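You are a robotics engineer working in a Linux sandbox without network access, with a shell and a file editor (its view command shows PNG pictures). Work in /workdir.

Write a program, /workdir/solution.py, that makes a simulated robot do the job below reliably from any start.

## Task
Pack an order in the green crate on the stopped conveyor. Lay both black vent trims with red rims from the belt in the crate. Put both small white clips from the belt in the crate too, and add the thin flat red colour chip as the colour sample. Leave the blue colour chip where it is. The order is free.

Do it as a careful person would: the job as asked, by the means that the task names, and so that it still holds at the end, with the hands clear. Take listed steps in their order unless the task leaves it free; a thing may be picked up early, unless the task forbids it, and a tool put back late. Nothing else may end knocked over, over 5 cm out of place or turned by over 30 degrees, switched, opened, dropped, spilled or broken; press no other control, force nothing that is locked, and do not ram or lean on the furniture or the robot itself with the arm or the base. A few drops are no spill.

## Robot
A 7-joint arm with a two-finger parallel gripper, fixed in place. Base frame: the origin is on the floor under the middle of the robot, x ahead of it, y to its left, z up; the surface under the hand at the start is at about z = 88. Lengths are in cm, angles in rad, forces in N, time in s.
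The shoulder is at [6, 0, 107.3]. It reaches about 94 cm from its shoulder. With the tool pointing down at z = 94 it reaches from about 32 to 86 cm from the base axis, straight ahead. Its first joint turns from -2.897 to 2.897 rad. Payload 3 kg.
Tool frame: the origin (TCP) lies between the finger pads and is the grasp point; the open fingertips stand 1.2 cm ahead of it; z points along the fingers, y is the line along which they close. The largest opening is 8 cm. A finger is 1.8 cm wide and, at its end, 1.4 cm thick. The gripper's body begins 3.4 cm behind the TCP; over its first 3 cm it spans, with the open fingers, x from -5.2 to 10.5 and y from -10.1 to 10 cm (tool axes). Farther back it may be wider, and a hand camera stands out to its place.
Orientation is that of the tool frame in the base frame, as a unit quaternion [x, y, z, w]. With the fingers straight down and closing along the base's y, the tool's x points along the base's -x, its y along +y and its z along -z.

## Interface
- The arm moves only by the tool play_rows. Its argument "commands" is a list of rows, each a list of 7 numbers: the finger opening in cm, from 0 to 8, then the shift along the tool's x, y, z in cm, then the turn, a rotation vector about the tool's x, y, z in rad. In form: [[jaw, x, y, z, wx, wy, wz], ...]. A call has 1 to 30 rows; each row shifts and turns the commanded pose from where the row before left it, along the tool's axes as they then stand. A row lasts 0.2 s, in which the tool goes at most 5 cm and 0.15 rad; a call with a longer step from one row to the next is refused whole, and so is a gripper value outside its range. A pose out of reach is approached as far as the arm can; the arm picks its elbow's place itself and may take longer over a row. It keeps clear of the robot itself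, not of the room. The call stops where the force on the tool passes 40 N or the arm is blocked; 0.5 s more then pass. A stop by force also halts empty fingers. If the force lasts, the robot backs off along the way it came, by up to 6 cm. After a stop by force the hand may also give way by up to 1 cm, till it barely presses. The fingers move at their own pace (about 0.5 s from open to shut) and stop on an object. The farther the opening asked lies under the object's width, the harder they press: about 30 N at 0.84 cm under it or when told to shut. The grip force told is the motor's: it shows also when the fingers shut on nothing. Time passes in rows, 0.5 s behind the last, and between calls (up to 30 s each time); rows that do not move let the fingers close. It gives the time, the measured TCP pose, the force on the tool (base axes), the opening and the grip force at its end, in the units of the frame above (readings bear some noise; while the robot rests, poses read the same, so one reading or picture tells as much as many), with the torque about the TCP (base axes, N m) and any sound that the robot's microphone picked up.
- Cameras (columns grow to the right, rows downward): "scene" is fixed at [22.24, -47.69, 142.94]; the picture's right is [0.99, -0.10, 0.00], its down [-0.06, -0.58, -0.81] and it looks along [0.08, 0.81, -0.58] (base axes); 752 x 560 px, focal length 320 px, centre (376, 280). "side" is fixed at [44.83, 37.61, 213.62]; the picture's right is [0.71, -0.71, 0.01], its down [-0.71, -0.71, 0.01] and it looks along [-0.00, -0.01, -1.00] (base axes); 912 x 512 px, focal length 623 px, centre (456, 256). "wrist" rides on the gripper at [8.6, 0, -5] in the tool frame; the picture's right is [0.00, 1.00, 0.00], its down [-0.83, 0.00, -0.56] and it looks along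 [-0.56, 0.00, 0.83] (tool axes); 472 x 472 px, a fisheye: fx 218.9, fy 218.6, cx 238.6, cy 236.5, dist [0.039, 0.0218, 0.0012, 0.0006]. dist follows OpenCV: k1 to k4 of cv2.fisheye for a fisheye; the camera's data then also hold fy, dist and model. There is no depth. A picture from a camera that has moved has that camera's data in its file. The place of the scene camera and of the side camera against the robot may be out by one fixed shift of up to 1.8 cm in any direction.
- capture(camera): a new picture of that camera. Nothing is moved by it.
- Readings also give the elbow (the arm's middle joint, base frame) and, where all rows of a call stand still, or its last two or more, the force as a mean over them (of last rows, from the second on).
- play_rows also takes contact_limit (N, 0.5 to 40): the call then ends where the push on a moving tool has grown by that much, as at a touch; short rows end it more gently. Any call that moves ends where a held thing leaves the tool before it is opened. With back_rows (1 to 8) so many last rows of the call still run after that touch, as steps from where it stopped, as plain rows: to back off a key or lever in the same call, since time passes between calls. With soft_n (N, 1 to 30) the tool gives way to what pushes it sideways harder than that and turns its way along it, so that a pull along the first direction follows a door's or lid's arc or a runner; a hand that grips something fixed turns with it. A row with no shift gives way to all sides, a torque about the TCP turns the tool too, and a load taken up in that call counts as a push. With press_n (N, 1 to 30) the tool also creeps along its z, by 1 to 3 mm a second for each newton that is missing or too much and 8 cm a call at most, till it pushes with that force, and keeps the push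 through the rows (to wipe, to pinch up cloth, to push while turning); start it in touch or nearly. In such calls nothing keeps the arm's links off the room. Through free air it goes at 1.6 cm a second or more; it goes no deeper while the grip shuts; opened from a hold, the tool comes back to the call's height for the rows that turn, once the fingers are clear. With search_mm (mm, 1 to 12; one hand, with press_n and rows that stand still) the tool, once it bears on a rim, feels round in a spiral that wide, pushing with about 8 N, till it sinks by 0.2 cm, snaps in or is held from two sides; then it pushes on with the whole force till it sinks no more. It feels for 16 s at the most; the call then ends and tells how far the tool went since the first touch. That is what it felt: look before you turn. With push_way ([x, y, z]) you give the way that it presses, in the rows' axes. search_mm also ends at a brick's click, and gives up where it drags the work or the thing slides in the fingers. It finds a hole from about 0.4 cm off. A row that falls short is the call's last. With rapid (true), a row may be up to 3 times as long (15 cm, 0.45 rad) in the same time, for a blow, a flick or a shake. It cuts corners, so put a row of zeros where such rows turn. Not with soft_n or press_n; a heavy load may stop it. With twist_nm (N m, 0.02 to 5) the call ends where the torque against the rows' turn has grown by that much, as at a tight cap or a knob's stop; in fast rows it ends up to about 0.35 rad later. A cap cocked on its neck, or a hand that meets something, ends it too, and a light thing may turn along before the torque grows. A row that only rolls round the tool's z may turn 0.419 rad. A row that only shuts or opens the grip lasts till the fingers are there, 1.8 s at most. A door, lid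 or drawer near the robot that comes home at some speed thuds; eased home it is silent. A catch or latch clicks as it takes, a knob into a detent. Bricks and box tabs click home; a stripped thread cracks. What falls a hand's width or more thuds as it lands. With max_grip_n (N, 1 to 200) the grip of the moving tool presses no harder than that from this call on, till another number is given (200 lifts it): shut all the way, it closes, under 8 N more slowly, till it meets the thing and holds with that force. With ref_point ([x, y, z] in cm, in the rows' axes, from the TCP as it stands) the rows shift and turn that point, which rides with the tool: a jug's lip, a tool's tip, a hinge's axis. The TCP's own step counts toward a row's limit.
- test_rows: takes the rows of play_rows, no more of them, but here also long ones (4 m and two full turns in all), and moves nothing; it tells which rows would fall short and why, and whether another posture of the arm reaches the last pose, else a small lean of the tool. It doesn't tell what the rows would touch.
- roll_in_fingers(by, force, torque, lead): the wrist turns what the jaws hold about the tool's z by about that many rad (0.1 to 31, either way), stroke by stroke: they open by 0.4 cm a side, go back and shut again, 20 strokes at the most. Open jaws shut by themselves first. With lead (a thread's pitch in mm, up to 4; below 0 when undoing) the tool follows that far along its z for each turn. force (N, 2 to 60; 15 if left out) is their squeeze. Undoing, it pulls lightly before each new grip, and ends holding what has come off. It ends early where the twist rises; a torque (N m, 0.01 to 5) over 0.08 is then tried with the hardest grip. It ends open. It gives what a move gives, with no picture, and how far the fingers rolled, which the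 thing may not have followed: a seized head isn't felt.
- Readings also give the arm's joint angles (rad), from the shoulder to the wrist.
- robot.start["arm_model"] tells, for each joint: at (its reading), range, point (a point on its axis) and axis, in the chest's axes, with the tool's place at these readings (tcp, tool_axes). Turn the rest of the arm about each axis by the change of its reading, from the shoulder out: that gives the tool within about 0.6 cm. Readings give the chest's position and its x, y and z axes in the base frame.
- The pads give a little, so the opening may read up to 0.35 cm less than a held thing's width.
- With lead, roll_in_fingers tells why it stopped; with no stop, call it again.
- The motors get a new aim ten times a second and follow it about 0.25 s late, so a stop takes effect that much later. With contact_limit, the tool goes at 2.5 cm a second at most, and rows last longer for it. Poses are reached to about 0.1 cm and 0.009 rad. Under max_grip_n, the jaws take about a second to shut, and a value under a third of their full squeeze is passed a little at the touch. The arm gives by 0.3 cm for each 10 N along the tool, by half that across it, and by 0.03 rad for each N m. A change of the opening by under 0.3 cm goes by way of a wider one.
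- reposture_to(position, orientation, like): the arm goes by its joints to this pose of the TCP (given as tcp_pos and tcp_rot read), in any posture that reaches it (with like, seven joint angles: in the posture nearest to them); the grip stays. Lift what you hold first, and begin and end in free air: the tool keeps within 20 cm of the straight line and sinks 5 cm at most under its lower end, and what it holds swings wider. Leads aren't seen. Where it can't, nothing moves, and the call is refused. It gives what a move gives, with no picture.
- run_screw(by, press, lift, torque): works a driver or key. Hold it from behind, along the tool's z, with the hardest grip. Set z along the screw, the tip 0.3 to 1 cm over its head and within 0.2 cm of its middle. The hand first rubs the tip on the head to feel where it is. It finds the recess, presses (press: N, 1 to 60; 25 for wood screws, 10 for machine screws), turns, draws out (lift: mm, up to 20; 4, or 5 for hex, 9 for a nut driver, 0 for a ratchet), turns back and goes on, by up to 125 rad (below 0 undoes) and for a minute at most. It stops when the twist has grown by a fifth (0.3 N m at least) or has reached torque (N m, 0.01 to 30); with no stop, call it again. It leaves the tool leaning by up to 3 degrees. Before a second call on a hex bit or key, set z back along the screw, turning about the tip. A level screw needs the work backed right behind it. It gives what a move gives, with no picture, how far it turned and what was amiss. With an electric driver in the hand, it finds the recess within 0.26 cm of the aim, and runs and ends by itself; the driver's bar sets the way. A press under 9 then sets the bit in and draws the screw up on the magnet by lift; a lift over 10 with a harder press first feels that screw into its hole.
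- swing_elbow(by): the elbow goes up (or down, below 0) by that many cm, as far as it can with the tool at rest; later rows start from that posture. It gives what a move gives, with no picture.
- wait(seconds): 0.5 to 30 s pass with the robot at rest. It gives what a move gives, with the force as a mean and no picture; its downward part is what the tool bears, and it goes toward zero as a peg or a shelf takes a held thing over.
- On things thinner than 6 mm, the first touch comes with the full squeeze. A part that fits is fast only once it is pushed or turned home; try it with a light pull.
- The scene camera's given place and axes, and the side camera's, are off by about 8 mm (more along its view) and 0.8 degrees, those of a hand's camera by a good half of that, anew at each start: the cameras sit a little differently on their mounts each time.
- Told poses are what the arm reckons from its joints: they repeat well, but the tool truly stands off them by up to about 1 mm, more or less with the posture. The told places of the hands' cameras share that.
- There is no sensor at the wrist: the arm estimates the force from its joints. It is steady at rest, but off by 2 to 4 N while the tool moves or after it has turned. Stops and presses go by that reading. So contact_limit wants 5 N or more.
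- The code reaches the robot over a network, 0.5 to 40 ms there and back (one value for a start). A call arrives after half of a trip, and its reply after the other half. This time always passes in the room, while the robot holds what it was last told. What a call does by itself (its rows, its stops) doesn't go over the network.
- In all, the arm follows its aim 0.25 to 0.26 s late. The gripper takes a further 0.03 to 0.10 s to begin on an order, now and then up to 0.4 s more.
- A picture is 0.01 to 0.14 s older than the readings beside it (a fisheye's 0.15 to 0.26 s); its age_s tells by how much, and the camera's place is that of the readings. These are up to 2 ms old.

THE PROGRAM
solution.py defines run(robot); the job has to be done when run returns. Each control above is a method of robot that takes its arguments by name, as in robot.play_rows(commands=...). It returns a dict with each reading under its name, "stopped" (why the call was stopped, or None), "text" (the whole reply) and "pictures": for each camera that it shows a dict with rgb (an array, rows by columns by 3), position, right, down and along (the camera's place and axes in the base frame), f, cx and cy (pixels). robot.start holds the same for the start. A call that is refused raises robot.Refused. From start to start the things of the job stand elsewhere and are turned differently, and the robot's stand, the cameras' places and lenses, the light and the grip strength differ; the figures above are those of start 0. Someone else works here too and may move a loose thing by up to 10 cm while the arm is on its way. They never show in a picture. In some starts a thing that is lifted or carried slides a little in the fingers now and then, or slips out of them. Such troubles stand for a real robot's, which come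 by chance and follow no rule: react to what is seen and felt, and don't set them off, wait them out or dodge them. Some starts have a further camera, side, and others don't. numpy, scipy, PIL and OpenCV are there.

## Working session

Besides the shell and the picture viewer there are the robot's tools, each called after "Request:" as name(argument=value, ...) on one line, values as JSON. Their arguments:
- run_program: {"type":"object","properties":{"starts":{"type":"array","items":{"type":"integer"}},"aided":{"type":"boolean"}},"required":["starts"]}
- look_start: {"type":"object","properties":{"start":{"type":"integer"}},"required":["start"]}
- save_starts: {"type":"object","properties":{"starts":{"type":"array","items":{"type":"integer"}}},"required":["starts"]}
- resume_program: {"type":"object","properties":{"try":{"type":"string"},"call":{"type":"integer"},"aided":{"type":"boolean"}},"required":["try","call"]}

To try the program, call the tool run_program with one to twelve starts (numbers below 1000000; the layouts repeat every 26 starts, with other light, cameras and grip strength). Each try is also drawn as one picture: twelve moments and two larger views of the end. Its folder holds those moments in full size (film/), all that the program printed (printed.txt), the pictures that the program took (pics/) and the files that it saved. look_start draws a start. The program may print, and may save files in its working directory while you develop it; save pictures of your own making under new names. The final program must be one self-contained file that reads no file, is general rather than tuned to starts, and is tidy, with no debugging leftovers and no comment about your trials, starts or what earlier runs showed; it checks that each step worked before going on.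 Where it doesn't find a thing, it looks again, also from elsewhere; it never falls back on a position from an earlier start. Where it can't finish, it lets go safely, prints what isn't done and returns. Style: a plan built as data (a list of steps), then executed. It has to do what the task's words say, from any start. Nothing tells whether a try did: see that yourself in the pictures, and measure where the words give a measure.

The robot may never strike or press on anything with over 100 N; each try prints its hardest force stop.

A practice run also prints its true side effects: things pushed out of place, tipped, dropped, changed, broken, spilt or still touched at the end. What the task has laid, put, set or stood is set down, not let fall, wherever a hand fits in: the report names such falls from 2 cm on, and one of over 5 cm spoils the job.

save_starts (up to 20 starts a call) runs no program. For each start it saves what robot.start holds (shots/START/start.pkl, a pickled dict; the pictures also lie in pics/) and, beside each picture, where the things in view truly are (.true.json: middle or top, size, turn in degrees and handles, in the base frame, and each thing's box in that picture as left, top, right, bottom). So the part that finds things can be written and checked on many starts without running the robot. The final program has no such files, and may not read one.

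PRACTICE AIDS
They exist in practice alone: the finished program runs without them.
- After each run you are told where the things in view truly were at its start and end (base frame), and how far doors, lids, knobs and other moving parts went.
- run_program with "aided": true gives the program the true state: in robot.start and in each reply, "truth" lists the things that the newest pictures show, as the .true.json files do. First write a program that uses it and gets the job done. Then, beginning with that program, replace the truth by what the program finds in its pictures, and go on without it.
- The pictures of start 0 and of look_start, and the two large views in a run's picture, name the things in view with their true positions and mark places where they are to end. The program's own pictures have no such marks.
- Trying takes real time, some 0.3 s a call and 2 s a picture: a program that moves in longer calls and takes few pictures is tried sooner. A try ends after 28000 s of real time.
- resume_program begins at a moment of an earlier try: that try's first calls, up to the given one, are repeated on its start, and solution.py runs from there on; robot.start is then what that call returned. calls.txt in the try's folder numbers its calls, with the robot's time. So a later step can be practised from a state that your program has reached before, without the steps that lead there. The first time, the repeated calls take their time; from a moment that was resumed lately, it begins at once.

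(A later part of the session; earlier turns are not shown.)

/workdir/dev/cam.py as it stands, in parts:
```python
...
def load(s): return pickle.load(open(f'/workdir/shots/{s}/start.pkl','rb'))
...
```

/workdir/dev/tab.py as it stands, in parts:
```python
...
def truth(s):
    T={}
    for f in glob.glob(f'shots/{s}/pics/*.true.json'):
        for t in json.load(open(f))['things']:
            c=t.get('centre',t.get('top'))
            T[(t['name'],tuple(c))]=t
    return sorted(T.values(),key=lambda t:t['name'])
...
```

```bash
cd /workdir; cat $(ls -d runs/*/ | tail -1)log.txt
```

```text
[ 68.2 -14.3  94. ] 3.141592653589793
floor [ 68.2  -14.35  89.65] hit
rimtop [ 49.02 -14.32 101.24] hit
+y z 90.3 F [-0.4, -6.0, 3.4] shift [0.  0.8 0. ] 180 contact at 3.42
-y z 90.3 F [0.3, 5.2, 0.8] shift [ 0.  -0.5  0. ] 179 contact at 3.66
+y z 95 F [-1.5, -6.3, 2.0] shift [0.1 1.1 0. ] 180 contact at 3.60
-y z 95 F [-0.3, 3.9, -0.7] shift [ 0. -1.  0.] 180 contact at 3.74
+x z 90.3 F [5.8, -1.2, 1.0] shift [-1.9  0.   0. ] 180 contact at 7.96
+x z 94 F [7.6, 1.7, 4.8] shift [-0.7  0.   0. ] -180 contact at 9.15
finger y z 99.5 F [0.2, -5.7, 2.2] shift [-0.1  1.   0. ] -180 contact at 12.32
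finger y z 99.5 F [-1.1, 6.3, 1.1] shift [ 0.1 -0.8  0. ] -180 contact at 12.40
-x z 90.3 F [2.0, 6.1, 0.1] shift [ 0.  -2.6  0. ] -180 contact at 8.59
-x z 95 F [1.5, 7.1, 0.7] shift [ 0.1 -2.7  0. ] -179 contact at 8.59
+y long z 90.3 F [-4.0, 0.9, 1.6] shift [0.9 0.  0. ] -179 contact at 8.52
-y long z 90.3 F [6.9, 0.7, 0.3] shift [-0.8  0.   0. ] -180 contact at 8.55
finger-rod [ 61.66 -53.05 109.43] free
-y yaw 180 [ 62.05 -45.92 103.96] hit
-y yaw 180 [ 62.02 -46.27 101.38] hit
-y yaw 180 [ 61.99 -46.62  99.99] hit
-y yaw 180 [ 62.02 -46.85  98.55] hit
-y yaw 180 [ 61.97 -47.15  97.05] hit
-y yaw 180 [ 62.01 -47.5   94.78] hit
-y yaw 180 [ 62.17 -51.75  92.6 ] hit
-y yaw 180 [ 62.01 -51.58  90.27] hit
+x yaw 270 [ 62.05 -45.93 104.08] hit
+x yaw 270 [ 61.98 -46.27 101.4 ] hit
+x yaw 270 [ 62.04 -51.07  99.87] hit
+x yaw 270 [ 62.   -51.7   98.59] hit
+x yaw 270 [ 62.04 -51.49  96.95] hit
+x yaw 270 [ 61.91 -51.57  94.87] hit
+x yaw 270 [ 62.26 -51.54  92.54] hit
+x yaw 270 [ 61.97 -51.62  90.28] hit
+y yaw 308 [ 62.08 -47.33 104.09] hit
+y yaw 308 [ 62.09 -47.73 101.4 ] hit
+y yaw 308 [ 61.92 -49.2   99.93] hit
+y yaw 308 [ 61.99 -49.67  98.46] hit
+y yaw 308 [ 62.02 -50.59  96.89] hit
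+y yaw 308 [ 62.06 -51.61  95.07] hit
+y yaw 308 [ 62.26 -50.35  92.46] hit
+y yaw 308 [ 62.19 -51.51  90.3 ] hit
+y yaw 334 [ 62.12 -46.31 104.05] hit
+y yaw 334 [ 61.99 -46.59 101.52] hit
+y yaw 334 [ 62.05 -46.78 100.02] hit
+y yaw 334 [ 62.1  -46.89  98.5 ] hit
+y yaw 334 [ 62.09 -48.16  96.89] hit
+y yaw 334 [ 62.11 -51.53  94.98] hit
+y yaw 334 [ 62.23 -51.54  92.59] hit
+y yaw 334 [ 62.28 -51.65  90.35] hit
-x yaw 90 [ 62.04 -50.72 104.06] hit
-x yaw 90 [ 62.05 -50.72 101.58] hit
-x yaw 90 [ 62.08 -52.89 100.01] hit
-x yaw 90 [ 62.07 -51.59  98.52] hit
-x yaw 90 [ 61.99 -51.58  96.95] hit
-x yaw 90 [ 62.08 -51.66  95.05] hit
-x yaw 90 [ 62.02 -41.39  92.22] hit
-x yaw 90 [ 62.24 -51.5   90.34] hit
```

```bash
cd /workdir; ls; ls dev runs
```

```text
dev
pics
runs
shots
solution.py
start0
dev:
acc.pkl
base.py
cal.pkl
cam.py
mk.sh
p1_head.py
p2_view.py
p3_find.py
sol.py
t_belt.py
t_cal.py
t_find.py
t_trim.py
tab.py

runs:
003_start25
004_start25
005_start12
006_start52
006_start53
006_start54
006_start55
006_start56
006_start57
006_start58
006_start59
006_start60
006_start61
006_start62
006_start63
007_start64
007_start65
007_start66
007_start67
007_start69
007_start70
007_start71
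007_start72
007_start74
007_start75
008_start55
```

```bash
cd /workdir/dev; cat p1_head.py p2_view.py
```

```text
"""Packs two vent trims, two clips and the red colour chip into the green crate.

Lengths are in cm and angles in rad, in the robot's base frame unless said otherwise.
"""
from dataclasses import dataclass, field

import cv2
import numpy as np
from scipy.optimize import least_squares
from scipy.sparse import coo_matrix
from scipy.sparse.csgraph import dijkstra
from scipy.spatial.transform import Rotation

# ---------------------------------------------------------------- shapes of the things
BELT_Z = 88.0
BELT_HALF = 19.25                       # half the width between the two bright rails
CHIP_HALF = np.array([2.75, 4.25])
CLIP_PROFILE = ((0.0, 1.1), (0.3, 1.1), (0.35, 0.45), (1.9, 0.45), (2.3, 0.2))     # (height, radius)

# A trim in its own frame: the middle line of its red rim, and its outline with the tabs.
RIM_LINE = np.array([(5.0, 9.96), (-3.1, 10.4), (-3.85, 10.0), (-4.15, 8.85), (-5.27, 3.5), (-5.35, 1.9),
                     (-5.08, -2.3), (-4.4, -4.6), (-1.55, -10.2), (-0.96, -10.6), (7.04, -10.0)])
RIM_Z = 1.6
TRIM_OUTLINE = np.array([(6.4, 13), (-4.0, 13), (-8.3, 6.6), (-8.3, -2.4), (-1.9, -13), (8.3, -13), (8.3, -9.5)])
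TRIM_HEIGHT = 2.0

# The crate's outside as (height, half length, half width, corner radius), and its inside.
CRATE_SLICES = ((0.0, 18.5, 13.5, 1.5), (11.0, 20.0, 15.0, 2.2), (12.0, 20.0, 15.0, 2.2))
CRATE_HALF = np.array([20.0, 15.0])
CRATE_INNER = np.array([18.25, 13.25])
CRATE_HEIGHT, CRATE_FLOOR = 12.0, 0.4

# The guide rods that reach across the belt from posts at its near side.
ROD_Z, ROD_RADIUS, POST_TOP = 109.4, 0.9, 118.5
ROD_FROM, ROD_SLEEVE, ROD_TO = -23.5, -6.0, 13.5


def turn2(angle):
    c, s = np.cos(angle), np.sin(angle)
    return np.array([[c, -s], [s, c]])


def heading(angle):
    return np.stack([np.cos(angle), np.sin(angle)], -1)


def wrap(angle, period=2 * np.pi):
    return (angle + period / 2) % period - period / 2


def at_height(xy, z):
    xy = np.asarray(xy, float)
    return np.concatenate([xy, np.broadcast_to(np.asarray(z, float)[..., None], xy.shape[:-1] + (1,))], -1)


def box_distance(points, half):
    """Signed distance from points to a box about the origin."""
    d = np.abs(points) - half
    return np.linalg.norm(np.maximum(d, 0), axis=-1) + np.minimum(d.max(-1), 0)


def along_line(corners, step):
    """Evenly spread points on a polyline."""
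    lengths = np.append(0, np.cumsum(np.linalg.norm(np.diff(corners, axis=0), axis=1)))
    spots = np.linspace(0, lengths[-1], int(np.ceil(lengths[-1] / step)) + 1)
    return np.stack([np.interp(spots, lengths, column) for column in np.transpose(corners)], -1)


def rigid(place, axes):
    """A pose (or many) as a 4 x 4 matrix."""
    pose = np.zeros(np.broadcast_shapes(np.shape(place)[:-1], np.shape(axes)[:-2]) + (4, 4))
    pose[..., :3, :3], pose[..., :3, 3], pose[..., 3, 3] = axes, place, 1
    return pose


def lying(x, y, yaw, z=BELT_Z):
    """The pose of a thing that lies level; its frame's origin is on its underside."""
    return rigid([x, y, z], Rotation.from_rotvec([0, 0, yaw]).as_matrix())


def carried(pose, points):
    """Points given in a pose's frame, in the base frame."""
    return np.asarray(points, float) @ np.swapaxes(pose[..., :3, :3], -1, -2) + pose[..., None, :3, 3]


def yaw_of(pose):
    return np.arctan2(pose[..., 1, 0], pose[..., 0, 0])


# ---------------------------------------------------------------- pictures
class View:
    """A picture with its camera. mount is a correction (shift, turn) in the camera's axes."""

    def __init__(self, picture, mount=np.zeros(6)):
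        self.rgb = np.asarray(picture["rgb"], np.float32)
        self.told_place = np.array(picture["position"], float)
        axes = np.array([picture["right"], picture["down"], picture["along"]], float).T
        self.told_axes = Rotation.from_matrix(axes).as_matrix()
        self.focal = np.array([picture["f"], picture.get("fy", picture["f"])])
        self.centre = np.array([picture["cx"], picture["cy"]])
        self.fisheye = np.array(picture["dist"], float) if picture.get("model") == "fisheye" else None
        self.remount(mount)
        self.usable = self._usable()

    def remount(self, mount):
        self.place = self.told_place + self.told_axes @ mount[:3]
        self.axes = self.told_axes @ Rotation.from_rotvec(mount[3:]).as_matrix()

    def _usable(self):
        """The pixels that show the room: not the border, the lens's rim or the gripper."""
        height, width = self.rgb.shape[:2]
        v, u = np.mgrid[:height, :width]
        usable = (u > 1) & (v > 1) & (u < width - 2) & (v < height - 2)
        if self.fisheye is not None:
            x, y = (u - self.centre[0]) / self.focal[0], (v - self.centre[1]) / self.focal[1]
            usable &= (np.hypot(x, y) < 1.17) & (y < np.where(np.abs(x) < 0.24, 0.5, 0.21))
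        return usable

    def _bend(self, angle):
        return angle * (1 + sum(k * angle ** (2 * i + 2) for i, k in enumerate(self.fisheye)))

    def pixels(self, points):
        local = (np.asarray(points, float) - self.place) @ self.axes
        if self.fisheye is None:
            flat = local[..., :2] / np.maximum(local[..., 2:], 1e-3)
        else:
            off = np.linalg.norm(local[..., :2], axis=-1, keepdims=True) + 1e-9
            flat = local[..., :2] / off * self._bend(np.arctan2(off, local[..., 2:]))
        return np.clip(flat * self.focal + self.centre, -1e4, 1e4)

    def rays(self, pixels):
        flat = (np.asarray(pixels, float) - self.centre) / self.focal
        off = np.linalg.norm(flat, axis=-1, keepdims=True) + 1e-9
        if self.fisheye is None:
            angle = np.arctan(off)
        else:
            table = np.linspace(0, 1.6, 800)
            angle = np.interp(off, self._bend(table), table)
        return np.concatenate([flat / off * np.sin(angle), np.cos(angle)], -1) @ self.axes.T

    def on_plane(self, pixels, z):
        """Where the pixels' rays meet the level plane at height z."""
        rays = self.rays(pixels)
        fall = np.minimum(rays[..., 2:], -1e-3)
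        return self.place[:2] + rays[..., :2] * (z - self.place[2]) / fall

    def sample(self, image, points):
        """The image's values where the points are seen, and whether they are in view."""
        where = self.pixels(points).astype(np.float32)
        grid = where.reshape(-1, where.shape[-2], 2)
        values = cv2.remap(image, grid, None, cv2.INTER_LINEAR)
        seen = cv2.remap(self.usable.astype(np.uint8), grid, None, cv2.INTER_NEAREST) > 0
        return values.reshape(where.shape[:-1] + image.shape[2:]), seen.reshape(where.shape[:-1])

    def excess(self, channel):
        """By how many grey levels a colour channel stands above both others."""
        return self.rgb[..., channel] - np.delete(self.rgb, channel, -1).max(-1)

    def purity(self, channel):
        """The same as a share of the channel's own value, hence nearly free of the light."""
        smooth = cv2.GaussianBlur(self.rgb, (0, 0), 0.8)
        return (smooth[..., channel] - np.delete(smooth, channel, -1).max(-1)) / (smooth[..., channel] + 10)


RED, GREEN, BLUE = range(3)


def blobs(mask, least):
    """The connected parts of a mask, each as an array of (column, row) pixels."""
    count, labels, stats, _ = cv2.connectedComponentsWithStats(mask.astype(np.uint8))
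    return [np.argwhere(labels == i)[:, ::-1] for i in range(1, count) if stats[i, cv2.CC_STAT_AREA] >= least]


@dataclass
class Belt:
    """The belt's middle line: it lies this far from the base, in the direction of facing."""
    facing: float
    distance: float

    def local(self, xy):
        """(across, along) the belt; across counts away from the robot, along to its left."""
        return np.asarray(xy)[..., :2] @ turn2(self.facing) - [self.distance, 0]

    def world(self, across, along):
        return np.stack(np.broadcast_arrays(across + self.distance, along), -1) @ turn2(self.facing).T

    def holds(self, xy, margin=0.0):
        across, along = np.moveaxis(self.local(xy), -1, 0)
        return (np.abs(across) < BELT_HALF - margin) & (np.abs(along) < 115)


def find_belt(views, facings, step):
    """The dark band between two bright rails that fits the views best, and how well it does."""
    images = [cv2.GaussianBlur(np.log(v.rgb.min(-1) + 12), (0, 0), 0.7) for v in views]
    out, along = np.arange(10, 115, step), np.arange(-70, 71, 2.0)
    width, reach = round(2 * BELT_HALF / step), round(0.75 / step + 0.01)
    best = (None, 0.0)
    for facing in facings:
        points = at_height(Belt(facing, 0).world(out[:, None], along), BELT_Z)
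        score = 0
        for view, image in zip(views, images):
            values, seen = view.sample(image, points)
            rise = np.clip(np.roll(values, -reach, 0) - np.roll(values, reach, 0), -0.8, 0.8)
            rise = (rise * (np.roll(seen, -reach, 0) & np.roll(seen, reach, 0))).mean(1)
            score = score + np.maximum(-rise[:-width], 0) + np.maximum(rise[width:], 0)
        score = np.convolve(score, np.ones(2 * reach - 1) / (2 * reach - 1), "same") / len(views)
        if score.max() > best[1]:
            best = (Belt(facing, out[score.argmax()] + BELT_HALF), score.max())
    return best


def chip_outlines(view, colour, belt, z=BELT_Z + 0.15):
    """The four corners, in pixels, of each whole chip of that colour in the view."""
    found = []
    for blob in blobs((view.purity(colour) > 0.22) & view.usable, 40):
        flat = view.on_plane(blob, z).astype(np.float32)
        middle, size, angle = cv2.minAreaRect(flat)
        if not belt.holds(middle, -1) or np.abs(np.sort(size) - 2 * CHIP_HALF).max() > 1.8:
            continue
        yaw = np.radians(angle) + (np.pi / 2 if size[0] > size[1] else 0)
        corners = fit_rectangle(view, view.excess(colour), np.array(middle), yaw, np.sort(size) / 2, z)
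        if corners is not None:
            found.append(view.pixels(at_height(corners, z)))
    return found


def fit_rectangle(view, image, middle, yaw, half, z):
    """Corners of a chip from straight lines through its four edges, or None if it isn't one."""
    across, along, lines = np.linspace(-1.1, 1.1, 45), np.linspace(-0.8, 0.8, 17), []
    for side in range(4):
        out, sideways = heading(yaw + side * np.pi / 2), heading(yaw + (side + 1) * np.pi / 2)
        spots = along * half[1 - side % 2]
        points = middle + (half[side % 2] + across[:, None]) * out + spots[:, None, None] * sideways
        values, seen = view.sample(image, at_height(points, z))
        inside, outside = values[:, :6].mean(1), values[:, -6:].mean(1)
        good = seen.all(1) & (inside - outside > max(20, 0.5 * np.max(inside - outside)))
        if good.sum() < 8:
            return None
        share = (values[good] - outside[good, None]) / (inside - outside)[good, None]
        edge = half[side % 2] + across[0] + (np.clip(2 * share - 0.5, 0, 1).sum(1) - 0.5) * (across[1] - across[0])
        slope, offset = np.polyfit(spots[good], edge, 1)
        if np.std(edge - offset - slope * spots[good]) > 0.12:
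            return None
        lines.append((out - slope * sideways, offset))
    corners = middle + np.array([np.linalg.solve([a[0], b[0]], [a[1], b[1]])
                                 for a, b in zip(lines, lines[1:] + lines[:1])])
    sides = np.linalg.norm(corners - np.roll(corners, 1, 0), axis=1)
    return corners if np.abs(sides - 2 * CHIP_HALF[[1, 0, 1, 0]]).max() < 0.9 else None


def chip_pose(corners):
    """Middle and yaw (of the short sides) of a chip with these corners."""
    long_way = corners[0] - corners[3] + corners[1] - corners[2]
    return np.append(corners.mean(0), np.arctan2(long_way[1], long_way[0]) - np.pi / 2)


def fit_mount(views, belt):
    """The hand camera's mount under which each chip stays put from view to view, and the misfit."""
    sightings = [(view, colour, outline) for view in views for colour in (RED, BLUE)
                 for outline in chip_outlines(view, colour, belt)]
    if len(sightings) < 5:
        return None, np.inf

    def poses(mount):
        for view in views:
            view.remount(mount)
        return np.array([chip_pose(view.on_plane(outline, BELT_Z + 0.15)) for view, _, outline in sightings])

    start, places, which = poses(np.zeros(6)), [], []
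    for (_, colour, _), pose in zip(sightings, start):
        near = [i for i, (c, p) in enumerate(places) if c == colour and np.linalg.norm(p[:2] - pose[:2]) < 3]
        which.append(near[0] if near else len(places))
        places += [] if near else [(colour, pose)]
    ranges = np.array([np.sum((at_height(p[:2], BELT_Z) - v.place) ** 2) / (v.place[2] - BELT_Z)
                       for (v, _, _), p in zip(sightings, start)])
    noise = (0.03 + 0.001 * ranges)[:, None] * [1, 1, 0.2]

    def misfit(x):
        miss = poses(x[:6]) - x[6:].reshape(-1, 3)[which]
        miss[:, 2] = wrap(miss[:, 2], np.pi)
        return np.append(miss / noise, x[:6] / [0.4, 0.4, 0.8, 0.008, 0.008, 0.008])

    x = np.append(np.zeros(6), [p for _, p in places])
    for loss in ("soft_l1", "cauchy"):
        x = least_squares(misfit, x, loss=loss, f_scale=2.0, x_scale="jac").x
    return x[:6], np.median(np.abs(misfit(x)[:-6]))
```

```bash
cd /workdir/dev; cat p3_find.py; cat cam.py tab.py base.py mk.sh
```

```text
RIM_POINTS = along_line(RIM_LINE, 0.7)[1:-1]
RIM_NORMALS = np.gradient(RIM_POINTS, axis=0) @ turn2(np.pi / 2)
RIM_NORMALS /= np.linalg.norm(RIM_NORMALS, axis=1, keepdims=True)


def belt_map(view, image, belt, z, cell):
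    """The image laid out flat over the belt at height z: values, what is seen, and the grid."""
    grid = belt.world(np.arange(-30, 30, cell)[:, None], np.arange(-115, 115, cell))
    return *view.sample(image, at_height(grid, z)), grid


def find_trims(view, belt, z=BELT_Z):
    """The poses of the trims that lie face up at about that height."""
    cell, size = 0.5, 28
    red, seen, grid = belt_map(view, np.clip(view.purity(RED) * 4 - 0.8, 0, 1), belt, z + RIM_Z, cell)
    red = cv2.GaussianBlur(red * (seen & belt.holds(grid, -5)), (0, 0), 0.7)
    yaws, scores = np.radians(np.arange(0, 360, 5)), []
    for yaw in yaws:
        kernel = np.zeros((2 * size + 1,) * 2, np.float32)
        for offset, weight in ((0, 1), (1.8, -0.5), (-1.8, -0.5)):
            cells = np.round((RIM_POINTS + offset * RIM_NORMALS) @ turn2(yaw - belt.facing).T / cell).astype(int)
            np.add.at(kernel, tuple(cells.T + size), weight / len(RIM_POINTS))
        scores.append(cv2.filter2D(red, -1, kernel, borderType=cv2.BORDER_CONSTANT))
    best, which, found = np.max(scores, 0), np.argmax(scores, 0), []
    while best.max() > 0.3:
        at = np.unravel_index(best.argmax(), best.shape)
        pose, share = fit_trim([view], lying(*grid[at], yaws[which[at]], z))
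        if share > 0.65:
            found.append(pose)
        best[np.linalg.norm(grid - grid[at], axis=-1) < (11 if share > 0.65 else 4)] = 0
    return found


def fit_trim(views, pose, leeway=(0.03, 0.002)):
    """Draws a trim's pose onto the red rim in the views; also gives the share of the rim that fits.

    leeway tells how far its height and its tilt may be from those of the given pose.
    """
    images = [cv2.GaussianBlur(view.excess(RED), (0, 0), 0.6) / (view.rgb[..., RED] + 40) for view in views]
    middle = np.array([0, 0, RIM_Z])

    def moved(x):
        axes = Rotation.from_rotvec(x[3:]).as_matrix()
        return pose @ rigid(x[:3] + middle - axes @ middle, axes)

    def misfit(x):
        now = moved(x)
        eyes, rays = (places - now[:3, 3]) @ now[:3, :3], directions @ now[:3, :3]
        hits = eyes[:, :2] + rays[:, :2] * (RIM_Z - eyes[:, 2:]) / rays[:, 2:]
        miss = np.sum((hits - RIM_POINTS[index]) * RIM_NORMALS[index], 1)
        return np.append(miss / 0.12, x / [5, 5, leeway[0], leeway[1], leeway[1], 1])

    x = np.zeros(6)
    for reach in (2.4, 1.6, 1.4):
        across = np.linspace(-reach, reach, 41)
        points = at_height(RIM_POINTS[:, None] + across[:, None] * RIM_NORMALS[:, None], RIM_Z)
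        sightings = []
        for view, image in zip(views, images):
            values, seen = view.sample(image, carried(moved(x), points))
            for i, row in enumerate(values):
                band = np.flatnonzero(row > 0.45 * row.max())
                whole = row.max() > 0.2 and 0 < band[0] and band[-1] < len(row) - 1
                if whole and seen[i, band[0] - 1:band[-1] + 2].all() and 0.5 < np.ptp(across[band]) < 2.2:
                    spot = carried(moved(x), points[i, band[[0, -1]]]).mean(0)
                    sightings.append((i, view.place, spot - view.place))
        if len(sightings) < 10:
            return pose, 0.0
        index, places, directions = map(np.array, zip(*sightings))
        x = least_squares(misfit, x, loss="soft_l1", x_scale="jac").x
    return moved(x), len(set(index[np.abs(misfit(x)[:-6]) < 2.5])) / len(RIM_POINTS)


def crate_border(view):
    """Rays along the border of what is crate green in the view."""
    green = (view.purity(GREEN) > 0.2) & view.usable
    green = cv2.morphologyEx(green.astype(np.uint8), cv2.MORPH_OPEN, np.ones((3, 3), np.uint8))
    inner = cv2.erode(view.usable.astype(np.uint8), np.ones((7, 7), np.uint8))
    contours = [c[:, 0] for c in cv2.findContours(green, cv2.RETR_EXTERNAL, cv2.CHAIN_APPROX_NONE)[0]
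                if cv2.contourArea(c) > 300]
    border = np.concatenate(contours + [np.zeros((0, 2), int)])[::3]
    rays = view.rays(border[inner[border[:, 1], border[:, 0]] > 0])
    return rays[rays[:, 2] < -0.35]


def fit_crate(views, belt, guess=None):
    """The crate's pose from its outline in the views, and how many of its sides bear that out."""
    borders = [crate_border(view) for view in views]
    eyes = np.concatenate([np.tile(view.place, (len(rays), 1)) for view, rays in zip(views, borders)])
    rays = np.concatenate(borders)
    hits = np.array([eyes[:, :2] + rays[:, :2] * (BELT_Z + z - eyes[:, 2:]) / rays[:, 2:] for z, *_ in CRATE_SLICES])
    hits = hits[:, belt.holds(hits[-1], -10)]
    if hits.shape[1] < 40:
        return None, 0
    halves, radii = np.array(CRATE_SLICES)[:, None, 1:3], np.array(CRATE_SLICES)[:, 3:]

    def misfit(x):
        return (box_distance((hits - x[:2]) @ turn2(x[2]), halves - radii[..., None]) - radii).min(0)

    def settle(x):
        for scale in (3.0, 0.8, 0.25):
            fit = least_squares(misfit, x, loss="cauchy", f_scale=scale, x_scale=[1, 1, 0.05], max_nfev=25)
            x = fit.x
        return fit.cost, x

    starts = [np.append(np.median(hits[-1], 0), yaw) for yaw in np.arange(8) * np.pi / 8]
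    starts += [] if guess is None else [np.append(guess[:2, 3], yaw_of(guess))]
    x = min(map(settle, starts), key=lambda fit: fit[0])[1]
    local = ((hits[-1] - x[:2]) @ turn2(x[2]))[np.abs(misfit(x)) < 0.5]
    sides = sum(np.sum((sign * local[:, axis] > CRATE_HALF[axis] - 6) &
                       (np.abs(local[:, 1 - axis]) < CRATE_HALF[1 - axis] - 5)) >= 6
                for axis in (0, 1) for sign in (-1, 1))
    return lying(*x), sides


def rod_evidence(views, belt, along):
    """For each place along the belt, how clearly a rod's dark sleeve crosses over it there."""
    grid = belt.world(np.arange(ROD_SLEEVE + 1.5, ROD_TO - 1.5, 0.5)[:, None], along)
    cell, total, weight = along[1] - along[0], 0, 0.5
    for view in views:
        shade, seen = view.sample(np.log(view.rgb.max(-1) + 10), at_height(grid, ROD_Z))
        slant = np.linalg.norm(at_height(grid, ROD_Z)[0] - view.place, axis=-1) / (view.place[2] - ROD_Z)
        half = np.round(ROD_RADIUS * np.hypot(1, (along - belt.local(view.place)[1]) / (view.place[2] - ROD_Z))
                        / cell).astype(int)
        at = np.arange(len(along))

        def beside(image, cells):
            return image[:, np.clip(at + cells, 0, len(along) - 1)]

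        edge = round(0.45 / cell)
        steps = [beside(shade, side * (half + edge)) - beside(shade, side * (half - edge)) for side in (-1, 1)]
        good = beside(seen, half + edge) & beside(seen, -half - edge) & (slant < 3)
        total = total + (np.clip(np.minimum(*steps), -0.2, 0.6) * good).mean(0)
        weight = weight + good.mean(0)
    return total / weight


def find_rods(views, belt):
    """The places along the belt at which rods cross it."""
    along = np.arange(-110, 110, 0.15)
    evidence, found = np.convolve(rod_evidence(views, belt, along), np.ones(5) / 5, "same"), []
    while evidence.max() > 0.12:
        near = np.abs(along - along[evidence.argmax()]) < 6
        found.append((np.average(along[near], weights=np.maximum(evidence[near] - 0.7 * evidence.max(), 0)), evidence.max()))
        evidence[near] = 0
    return found

import numpy as np, cv2, pickle, json
class Cam:
    def __init__(s,p):
        s.rgb=p.get('rgb'); s.pos=np.array(p['position'],float)
        R=np.array([p['right'],p['down'],p['along']],float).T
        u,_,vt=np.linalg.svd(R); s.R=u@vt
        s.f=p['f']; s.fy=p.get('fy',p['f']); s.cx=p['cx']; s.cy=p['cy']
        s.dist=np.array(p['dist']) if p.get('model')=='fisheye' else None
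    def project(s,P):
        q=(np.asarray(P,float)-s.pos)@s.R
        if s.dist is None:
            z=np.where(q[...,2]>1e-3,q[...,2],1e-3)
            return np.stack([s.f*q[...,0]/z+s.cx,s.fy*q[...,1]/z+s.cy],-1)
        r=np.hypot(q[...,0],q[...,1])+1e-12; t=np.arctan2(r,q[...,2]); k=s.dist
        td=t*(1+k[0]*t**2+k[1]*t**4+k[2]*t**6+k[3]*t**8)
        return np.stack([s.f*td*q[...,0]/r+s.cx,s.fy*td*q[...,1]/r+s.cy],-1)
    def ray(s,uv):
        uv=np.asarray(uv,float); x=(uv[...,0]-s.cx)/s.f; y=(uv[...,1]-s.cy)/s.fy
        if s.dist is None: d=np.stack([x,y,np.ones_like(x)],-1)
        else:
            td=np.hypot(x,y)+1e-12; t=td.copy(); k=s.dist
            for _ in range(12):
                t=t-(t*(1+k[0]*t**2+k[1]*t**4+k[2]*t**6+k[3]*t**8)-td)/(1+3*k[0]*t**2+5*k[1]*t**4+7*k[2]*t**6+9*k[3]*t**8)
            d=np.stack([np.sin(t)*x/td,np.sin(t)*y/td,np.cos(t)],-1)
        d=d/np.linalg.norm(d,axis=-1,keepdims=True)
        return d@s.R.T
    def onz(s,uv,z):
        d=s.ray(uv); return s.pos+d*((z-s.pos[2])/d[...,2])[...,None]
    def ortho(s,c,yaw,w,h,z,res):
        """u along yaw (right), v up; returns image"""
        u=(np.arange(int(w/res))-int(w/res)/2+.5)*res; v=-(np.arange(int(h/res))-int(h/res)/2+.5)*res
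        U,V=np.meshgrid(u,v); ca,sa=np.cos(yaw),np.sin(yaw)
        P=np.stack([c[0]+ca*U-sa*V,c[1]+sa*U+ca*V,np.full_like(U,z)],-1)
        m=s.project(P).astype(np.float32)
        return cv2.remap(s.rgb,m[...,0],m[...,1],cv2.INTER_CUBIC)
def load(s): return pickle.load(open(f'/workdir/shots/{s}/start.pkl','rb'))
def cams(s): return {k:Cam(v) for k,v in load(s)['pictures'].items()}
def fcam(path):
    p=json.load(open(path[:-4]+'.json')); p['rgb']=cv2.imread(path)[...,::-1].copy(); return Cam(p)
def tri(rays):
    A=np.zeros((3,3)); b=np.zeros(3)
    for o,d in rays:
        M=np.eye(3)-np.outer(d,d); A+=M; b+=M@o
    p=np.linalg.solve(A,b)
    return p,[round(float(np.linalg.norm(np.cross(p-o,d))),2) for o,d in rays]
def save(path,im): cv2.imwrite(path,np.ascontiguousarray(im[...,::-1]))
import glob
def survey(s):
    f=glob.glob(f'/workdir/runs/00[67]_start{s}/data.pkl')[0]; return pickle.load(open(f,'rb'))
SURV=[52,53,54,55,56,57,58,59,60,61,62,63,64,65,66,67,69,70,71,72,74,75]
def alltruth(D):
    T={}
    for d in D:
        for t in d['truth']:
            if 'centre' in t and 'conveyor' not in t['name']: T[(t['name'],tuple(np.round(np.array(t['centre'])/5)))]=t
    out=[]
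    for t in T.values():
        if not any(u['name']==t['name'] and np.linalg.norm(np.subtract(u['centre'],t['centre']))<1 for u in out): out.append(t)
    return out
import json,glob,pickle,numpy as np,sys
def truth(s):
    T={}
    for f in glob.glob(f'shots/{s}/pics/*.true.json'):
        for t in json.load(open(f))['things']:
            c=t.get('centre',t.get('top'))
            T[(t['name'],tuple(c))]=t
    return sorted(T.values(),key=lambda t:t['name'])
if __name__=='__main__':
  for s in range(40):
    d=pickle.load(open(f'shots/{s}/start.pkl','rb'))
    print(s,'sh',d['chest position'],[c for c in d if c in('scene','side','wrist')], end=' ')
    for t in truth(s):
        if 'centre' in t:
            c=t['centre']; print(f"{t['name'].split()[-1]}({c[0]},{c[1]},{c[2]};{t['yaw']:.0f},r{np.hypot(c[0]-6,c[1]):.0f})",end=' ')
    print()
import numpy as np, time
from scipy.spatial.transform import Rotation as Rot
def down(yaw, tilt=0.0):
    """tool x along yaw (horizontal), z down; tilt about tool y"""
    c,s=np.cos(yaw),np.sin(yaw)
    R=np.array([[c,s,0],[s,-c,0],[0,0,-1.]])
    return R@Rot.from_rotvec([0,tilt,0]).as_matrix()
class A:
    def __init__(s,robot):
        s.r=robot; s.take(robot.start); s.jaw=8.0
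    def take(s,o):
        s.o=o; s.p=np.array(o['tcp_pos'],float); s.R=Rot.from_quat(o['tcp_rot']).as_matrix(); s.q=np.array(o['joint angles']); return o
    def rows(s,p,R,step=4.0,turn=0.12):
        p=np.array(p,float); w=Rot.from_matrix(s.R.T@R).as_rotvec()
        n=max(1,int(np.ceil(max(np.linalg.norm(p-s.p)/step,np.linalg.norm(w)/turn))))
        out=[]; Rc=s.R; d=(p-s.p)/n; dR=Rot.from_rotvec(w/n).as_matrix()
        for i in range(n):
            out.append([s.jaw,*(Rc.T@d),*(w/n)]); Rc=Rc@dR
        return [[float(x) for x in r] for r in out]
    def go(s,p,R,step=4.0,turn=0.12,v=True,**k):
        rows=s.rows(p,R,step,turn)
        for i in range(0,len(rows),30):
            o=s.take(s.r.play_rows(commands=rows[i:i+30],**k))
            if o['stopped']: break
        if v: print('go',np.round(p,2),'err',np.round(s.p-p,2),round(float(np.linalg.norm(Rot.from_matrix(s.R.T@R).as_rotvec())),4),'F',o['wrist_force'],'gap',o['finger_gap'],o['grasp_force'],'q',o['joint angles'],o['stopped'],'t',o['time'])
        return o
    def grip(s,j,n=1,**k):
        s.jaw=j; o=s.take(s.r.play_rows(commands=[[j,0,0,0,0,0,0]]*n,**k)); print('grip',j,o['finger_gap'],o['grasp_force'],o['wrist_force'],o['stopped']); return o
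def thing(o,name): return [t for t in o['truth'] if name in t['name'] and 'centre' in t]
#!/bin/bash
cd /workdir/dev; cat p[0-9]*_*.py > sol.py
```

```bash
cd /workdir; python3 -c "
import sys; sys.path.insert(0,'dev')
from tab import *
import pickle
for s in range(26):
    d=pickle.load(open(f'shots/{s}/start.pkl','rb'))
    print(s,[c for c in d['pictures']], d['tcp_pos'], end=' ')
    for t in truth(s):
        if 'centre' in t and 'conv' not in t['name']:
            c=t['centre']; print(f\"{t['name'].split()[-1]}({c[0]},{c[1]};{t['yaw']:.0f},r{np.hypot(c[0]-6,c[1]):.0f})\",end=' ')
    print()
d=pickle.load(open('shots/0/start.pkl','rb'))
print(d['arm_model']); print(d.keys())
"; cat shots/0/pics/000_scene.true.json | head -c 2500; nproc; free -g
```

```text
0 ['scene', 'wrist', 'side'] [35.24, 29.66, 126.1] crate(67.0,22.8;-41,r65) chip(39.1,73.9;-30,r81) trim(19.3,79.9;-25,r81) trim(45.8,54.0;-55,r67) clip(18.2,50.6;109,r52) clip(-0.1,69.2;-31,r69) 
1 ['scene', 'wrist', 'side'] [39.15, 20.73, 122.43] crate(62.2,-36.3;-137,r67) chip(63.3,24.8;70,r62) trim(56.6,40.6;83,r65) trim(59.0,9.4;-90,r54) clip(55.3,28.3;5,r57) clip(48.0,54.6;-90,r69) 
2 ['scene', 'wrist', 'side'] [39.67, -17.06, 129.01] crate(50.5,-50.3;97,r67) chip(48.8,2.0;74,r43) trim(62.3,19.9;-79,r60) trim(57.9,-13.7;98,r54) clip(38.7,-7.5;-114,r34) clip(43.1,20.0;-129,r42) 
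3 ['scene', 'wrist', 'side'] [49.24, 5.68, 121.51] crate(68.2,-14.3;180,r64) chip(80.6,43.8;-37,r87) trim(59.4,42.9;104,r68) trim(64.0,12.4;-90,r59) clip(60.2,25.3;-148,r60) clip(53.0,57.6;-90,r74) 
4 ['scene', 'wrist', 'side'] [37.33, -22.71, 131.32] crate(3.8,-88.8;74,r89) chip(51.5,-59.8;-150,r75) trim(61.5,-43.0;-48,r70) trim(32.3,-64.5;-120,r70) clip(38.2,-37.3;-133,r49) clip(62.8,-22.9;178,r61) 
5 ['scene', 'wrist', 'side'] [32.04, 37.25, 123.8] crate(52.2,-17.5;-85,r49) chip(42.9,33.4;91,r50) trim(55.8,48.8;-93,r70) trim(46.4,18.5;94,r44) clip(49.8,34.0;92,r55) clip(43.0,63.2;-90,r73) 
6 ['scene', 'wrist', 'side'] [21.34, -36.51, 127.75] crate(43.4,-58.2;-124,r69) chip(34.8,7.1;21,r30) trim(40.9,22.8;-93,r42) trim(34.0,-13.8;-109,r31) clip(41.2,2.7;78,r35) clip(41.3,35.1;28,r50) 
7 ['scene', 'wrist', 'side'] [38.08, 7.32, 127.3] crate(77.5,7.2;69,r72) chip(38.3,48.6;129,r58) trim(27.8,58.3;-48,r62) trim(48.2,35.2;-45,r55) clip(31.0,41.0;138,r48) clip(24.7,73.7;-30,r76) 
8 ['scene', 'wrist', 'side'] [37.06, 38.93, 130.42] crate(88.4,4.4;51,r83) chip(50.0,54.9;-146,r70) trim(33.1,60.0;-48,r66) trim(59.4,27.5;-21,r60) clip(35.2,36.9;-55,r47) clip(13.6,70.4;-61,r71) 
9 ['scene', 'wrist', 'side'] [42.37, 22.07, 121.86] crate(77.1,1.8;87,r71) chip(44.8,54.5;-132,r67) trim(22.5,53.1;137,r56) trim(49.5,34.3;133,r55) clip(31.9,40.0;161,r48) clip(7.2,62.9;103,r63) 
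10 ['scene', 'wrist', 'side'] [27.12, 33.52, 123.7] crate(77.5,2.3;127,r72) chip(55.2,46.1;-133,r67) trim(34.0,57.2;122,r64) trim(42.6,34.2;136,r50) clip(33.9,20.0;92,r34) clip(21.1,35.6;-3,r39) 
11 ['scene', 'wrist', 'side'] [24.87, 39.17, 129.86] crate(71.4,23.3;-123,r69) chip(34.9,57.3;114,r64) trim(28.1,77.8;127,r81) trim(54.0,49.7;143,r69) clip(28.1,50.8;-13,r55) clip(5.4,67.5;-59,r68) 
12 ['scene', 'wrist', 'side'] [51.72, 3.76, 127.32] crate(76.6,6.7;131,r71) chip(41.5,61.2;91,r71) trim(21.6,64.4;-48,r66) trim(42.1,41.4;-45,r55) clip(34.2,49.0;144,r57) clip(-0.2,75.6;-72,r76) 
13 ['scene', 'wrist', 'side'] [36.14, 20.29, 123.03] crate(68.6,18.5;-19,r65) chip(35.0,57.6;25,r64) trim(25.1,71.1;138,r74) trim(47.2,47.0;-45,r63) clip(37.2,34.1;120,r46) clip(17.3,55.7;84,r57) 
14 ['scene', 'wrist', 'side'] [29.48, 23.96, 131.75] crate(72.1,14.1;-97,r68) chip(36.4,50.3;141,r59) trim(24.1,62.0;-48,r65) trim(50.9,44.5;128,r63) clip(23.1,38.8;139,r42) clip(12.8,68.7;-140,r69) 
15 ['scene', 'wrist', 'side'] [51.41, -9.11, 126.67] crate(9.3,-82.5;-116,r83) chip(55.4,-32.9;98,r59) trim(69.1,-20.0;-133,r66) trim(36.9,-52.6;64,r61) clip(48.9,-29.6;109,r52) clip(48.8,-15.3;103,r45) 
16 ['scene', 'wrist', 'side'] [44.05, -25.37, 127.83] crate(53.8,-25.0;-90,r54) chip(60.8,28.5;-154,r62) trim(55.9,43.9;-93,r66) trim(54.0,13.1;-90,r50) clip(51.3,32.1;-19,r56) clip(43.0,58.3;-90,r69) 
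17 ['scene', 'wrist', 'side'] [33.77, -34.17, 125.75] crate(64.1,-49.7;-101,r76) chip(70.8,11.1;2,r66) trim(60.9,25.6;-93,r61) trim(59.5,-10.9;-117,r55) clip(58.5,6.7;-131,r53) clip(67.1,50.6;-124,r79) 
18 ['scene', 'wrist', 'side'] [37.04, 25.39, 125.92] crate(72.8,2.8;-16,r67) chip(23.5,47.2;80,r50) trim(25.4,67.0;-135,r70) trim(41.3,33.7;-48,r49) clip(18.7,39.2;-46,r41) clip(9.5,48.2;-108,r48) 
19 ['scene', 'wrist', 'side'] [46.88, 2.03, 128.39] crate(74.7,1.8;-3,r69) chip(38.1,38.8;154,r50) trim(29.5,56.4;-18,r61) trim(48.0,28.4;-45,r51) clip(33.8,33.2;89,r43) clip(6.6,50.8;-137,r51) 
20 ['scene', 'wrist', 'side'] [28.74, -25.49, 122.02] crate(53.5,-57.6;-93,r75) chip(64.1,1.9;92,r58) trim(59.4,22.8;-91,r58) trim(49.1,-14.9;-94,r46) clip(56.4,-0.4;153,r50) clip(50.0,34.6;-89,r56) 
21 ['scene', 'wrist', 'side'] [47.75, 8.48, 122.52] crate(62.5,20.0;123,r60) chip(45.4,60.0;54,r72) trim(21.2,61.7;-43,r64) trim(35.1,39.9;135,r49) clip(22.8,46.1;12,r49) clip(10.7,73.5;-126,r74) 
22 ['scene', 'wrist', 'side'] [39.37, 9.38, 122.77] crate(81.5,6.7;156,r76) chip(38.0,53.0;-40,r62) trim(27.6,66.1;124,r70) trim(46.5,38.4;151,r56) clip(29.8,41.9;-105,r48) clip(9.4,71.9;-177,r72) 
23 ['scene', 'wrist', 'side'] [11.76, 46.12, 125.87] crate(71.0,7.9;137,r65) chip(42.6,64.0;-17,r74) trim(12.4,60.8;-47,r61) trim(47.6,39.4;179,r57) clip(35.1,52.5;73,r60) clip(23.6,49.5;120,r53) 
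24 ['scene', 'wrist', 'side'] [49.75, -2.67, 129.03] crate(60.3,-22.0;-25,r59) chip(70.1,32.9;-3,r72) trim(60.9,48.9;-93,r74) trim(61.7,16.6;80,r58) clip(56.4,32.1;-84,r60) clip(48.0,63.3;-90,r76) 
25 ['scene', 'wrist', 'side'] [28.58, 32.03, 123.04] crate(62.9,-38.4;78,r69) chip(68.7,25.8;-135,r68) trim(60.9,41.3;-93,r69) trim(59.0,10.5;-90,r54) clip(57.9,23.6;-2,r57) clip(48.0,55.7;-90,r70) 
{'at': [0.7018, -0.43371, 0.06999, 2.02633, 0.02915, 1.54758, 0.76498], 'range': [[-2.86234, 2.86234], [-1.72788, 1.72788], [-2.86234, 2.86234], [0.10472, 3.03687], [-2.86234, 2.86234], [-0.57596, 3.12414], [-3.64774, 2.07694]], 'point': [[6.0, 0.0, 0.0], [6.0, 0.0, 0.0], [-4.14, -8.57, 28.67], [1.19, -3.31, 32.13], [28.86, 23.57, 39.5], [28.86, 23.57, 39.5], [35.22, 29.66, 28.81]], 'axis': [[0.0, 0.0, 1.0], [-0.6456, 0.7637, 0.0], [-0.321, -0.2713, 0.9074], [-0.6924, 0.7209, -0.0294], [0.7215, 0.6921, -0.0227], [-0.6923, 0.7216, -0.0002], [0.0005, 0.0001, -1.0]], 'slides': [False, False, False, False, False, False, False], 'tcp': [35.22, 29.66, 18.81], 'tool_axes': [[-1.0, 0.0003, -0.0005], [0.0003, 1.0, 0.0001], [0.0005, 0.0001, -1.0]]}
dict_keys(['stopped', 'text', 'time', 'tcp_pos', 'tcp_rot', 'wrist_force', 'wrist_torque', 'finger_gap', 'grasp_force', 'joint angles', 'elbow', 'chest position', 'chest axes', 'pictures', 'arm_model'])
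{"time_s": 0.0, "things": [{"name": "white trim clip", "centre": [18.2, 50.6, 89.1], "size": [2.2, 2.2, 2.3], "yaw": 109.0, "tilt": 0, "foot_top_z": [88.0, 90.3], "box": [332, 233, 339, 241]}, {"name": "green crate", "centre": [67.0, 22.8, 94.0], "size": [40.0, 30.0, 12.0], "yaw": -41.0, "tilt": 0, "foot_top_z": [88.0, 100.0], "box": [426, 207, 605, 330]}, {"name": "white trim clip", "centre": [-0.1, 69.2, 89.1], "size": [2.2, 2.2, 2.3], "yaw": -31.0, "tilt": 0, "foot_top_z": [88.0, 90.3]}, {"name": "red colour chip", "centre": [39.1, 73.9, 88.1], "size": [5.5, 8.5, 0.3], "yaw": -30.0, "tilt": 0, "foot_top_z": [88.0, 88.3], "box": [376, 205, 396, 215]}, {"name": "red-rimmed vent trim", "centre": [19.3, 79.9, 89.0], "size": [16.6, 26.0, 2.0], "yaw": -25.0, "tilt": 0, "foot_top_z": [88.0, 90.0], "box": [317, 192, 363, 221]}, {"name": "good crate", "top": [67.0, 22.8, 88.4], "size": [36.5, 26.5], "yaw": -41.0}, {"name": "red-rimmed vent trim", "centre": [45.8, 54.0, 89.0], "size": [16.6, 26.0, 2.0], "yaw": -55.0, "tilt": 0, "foot_top_z": [88.0, 90.0], "box": [382, 215, 445, 252]}]}2
               total        used        free      shared  buff/cache   available
Mem:               3           0           3           0           0           3
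Swap:              0           0           0
```

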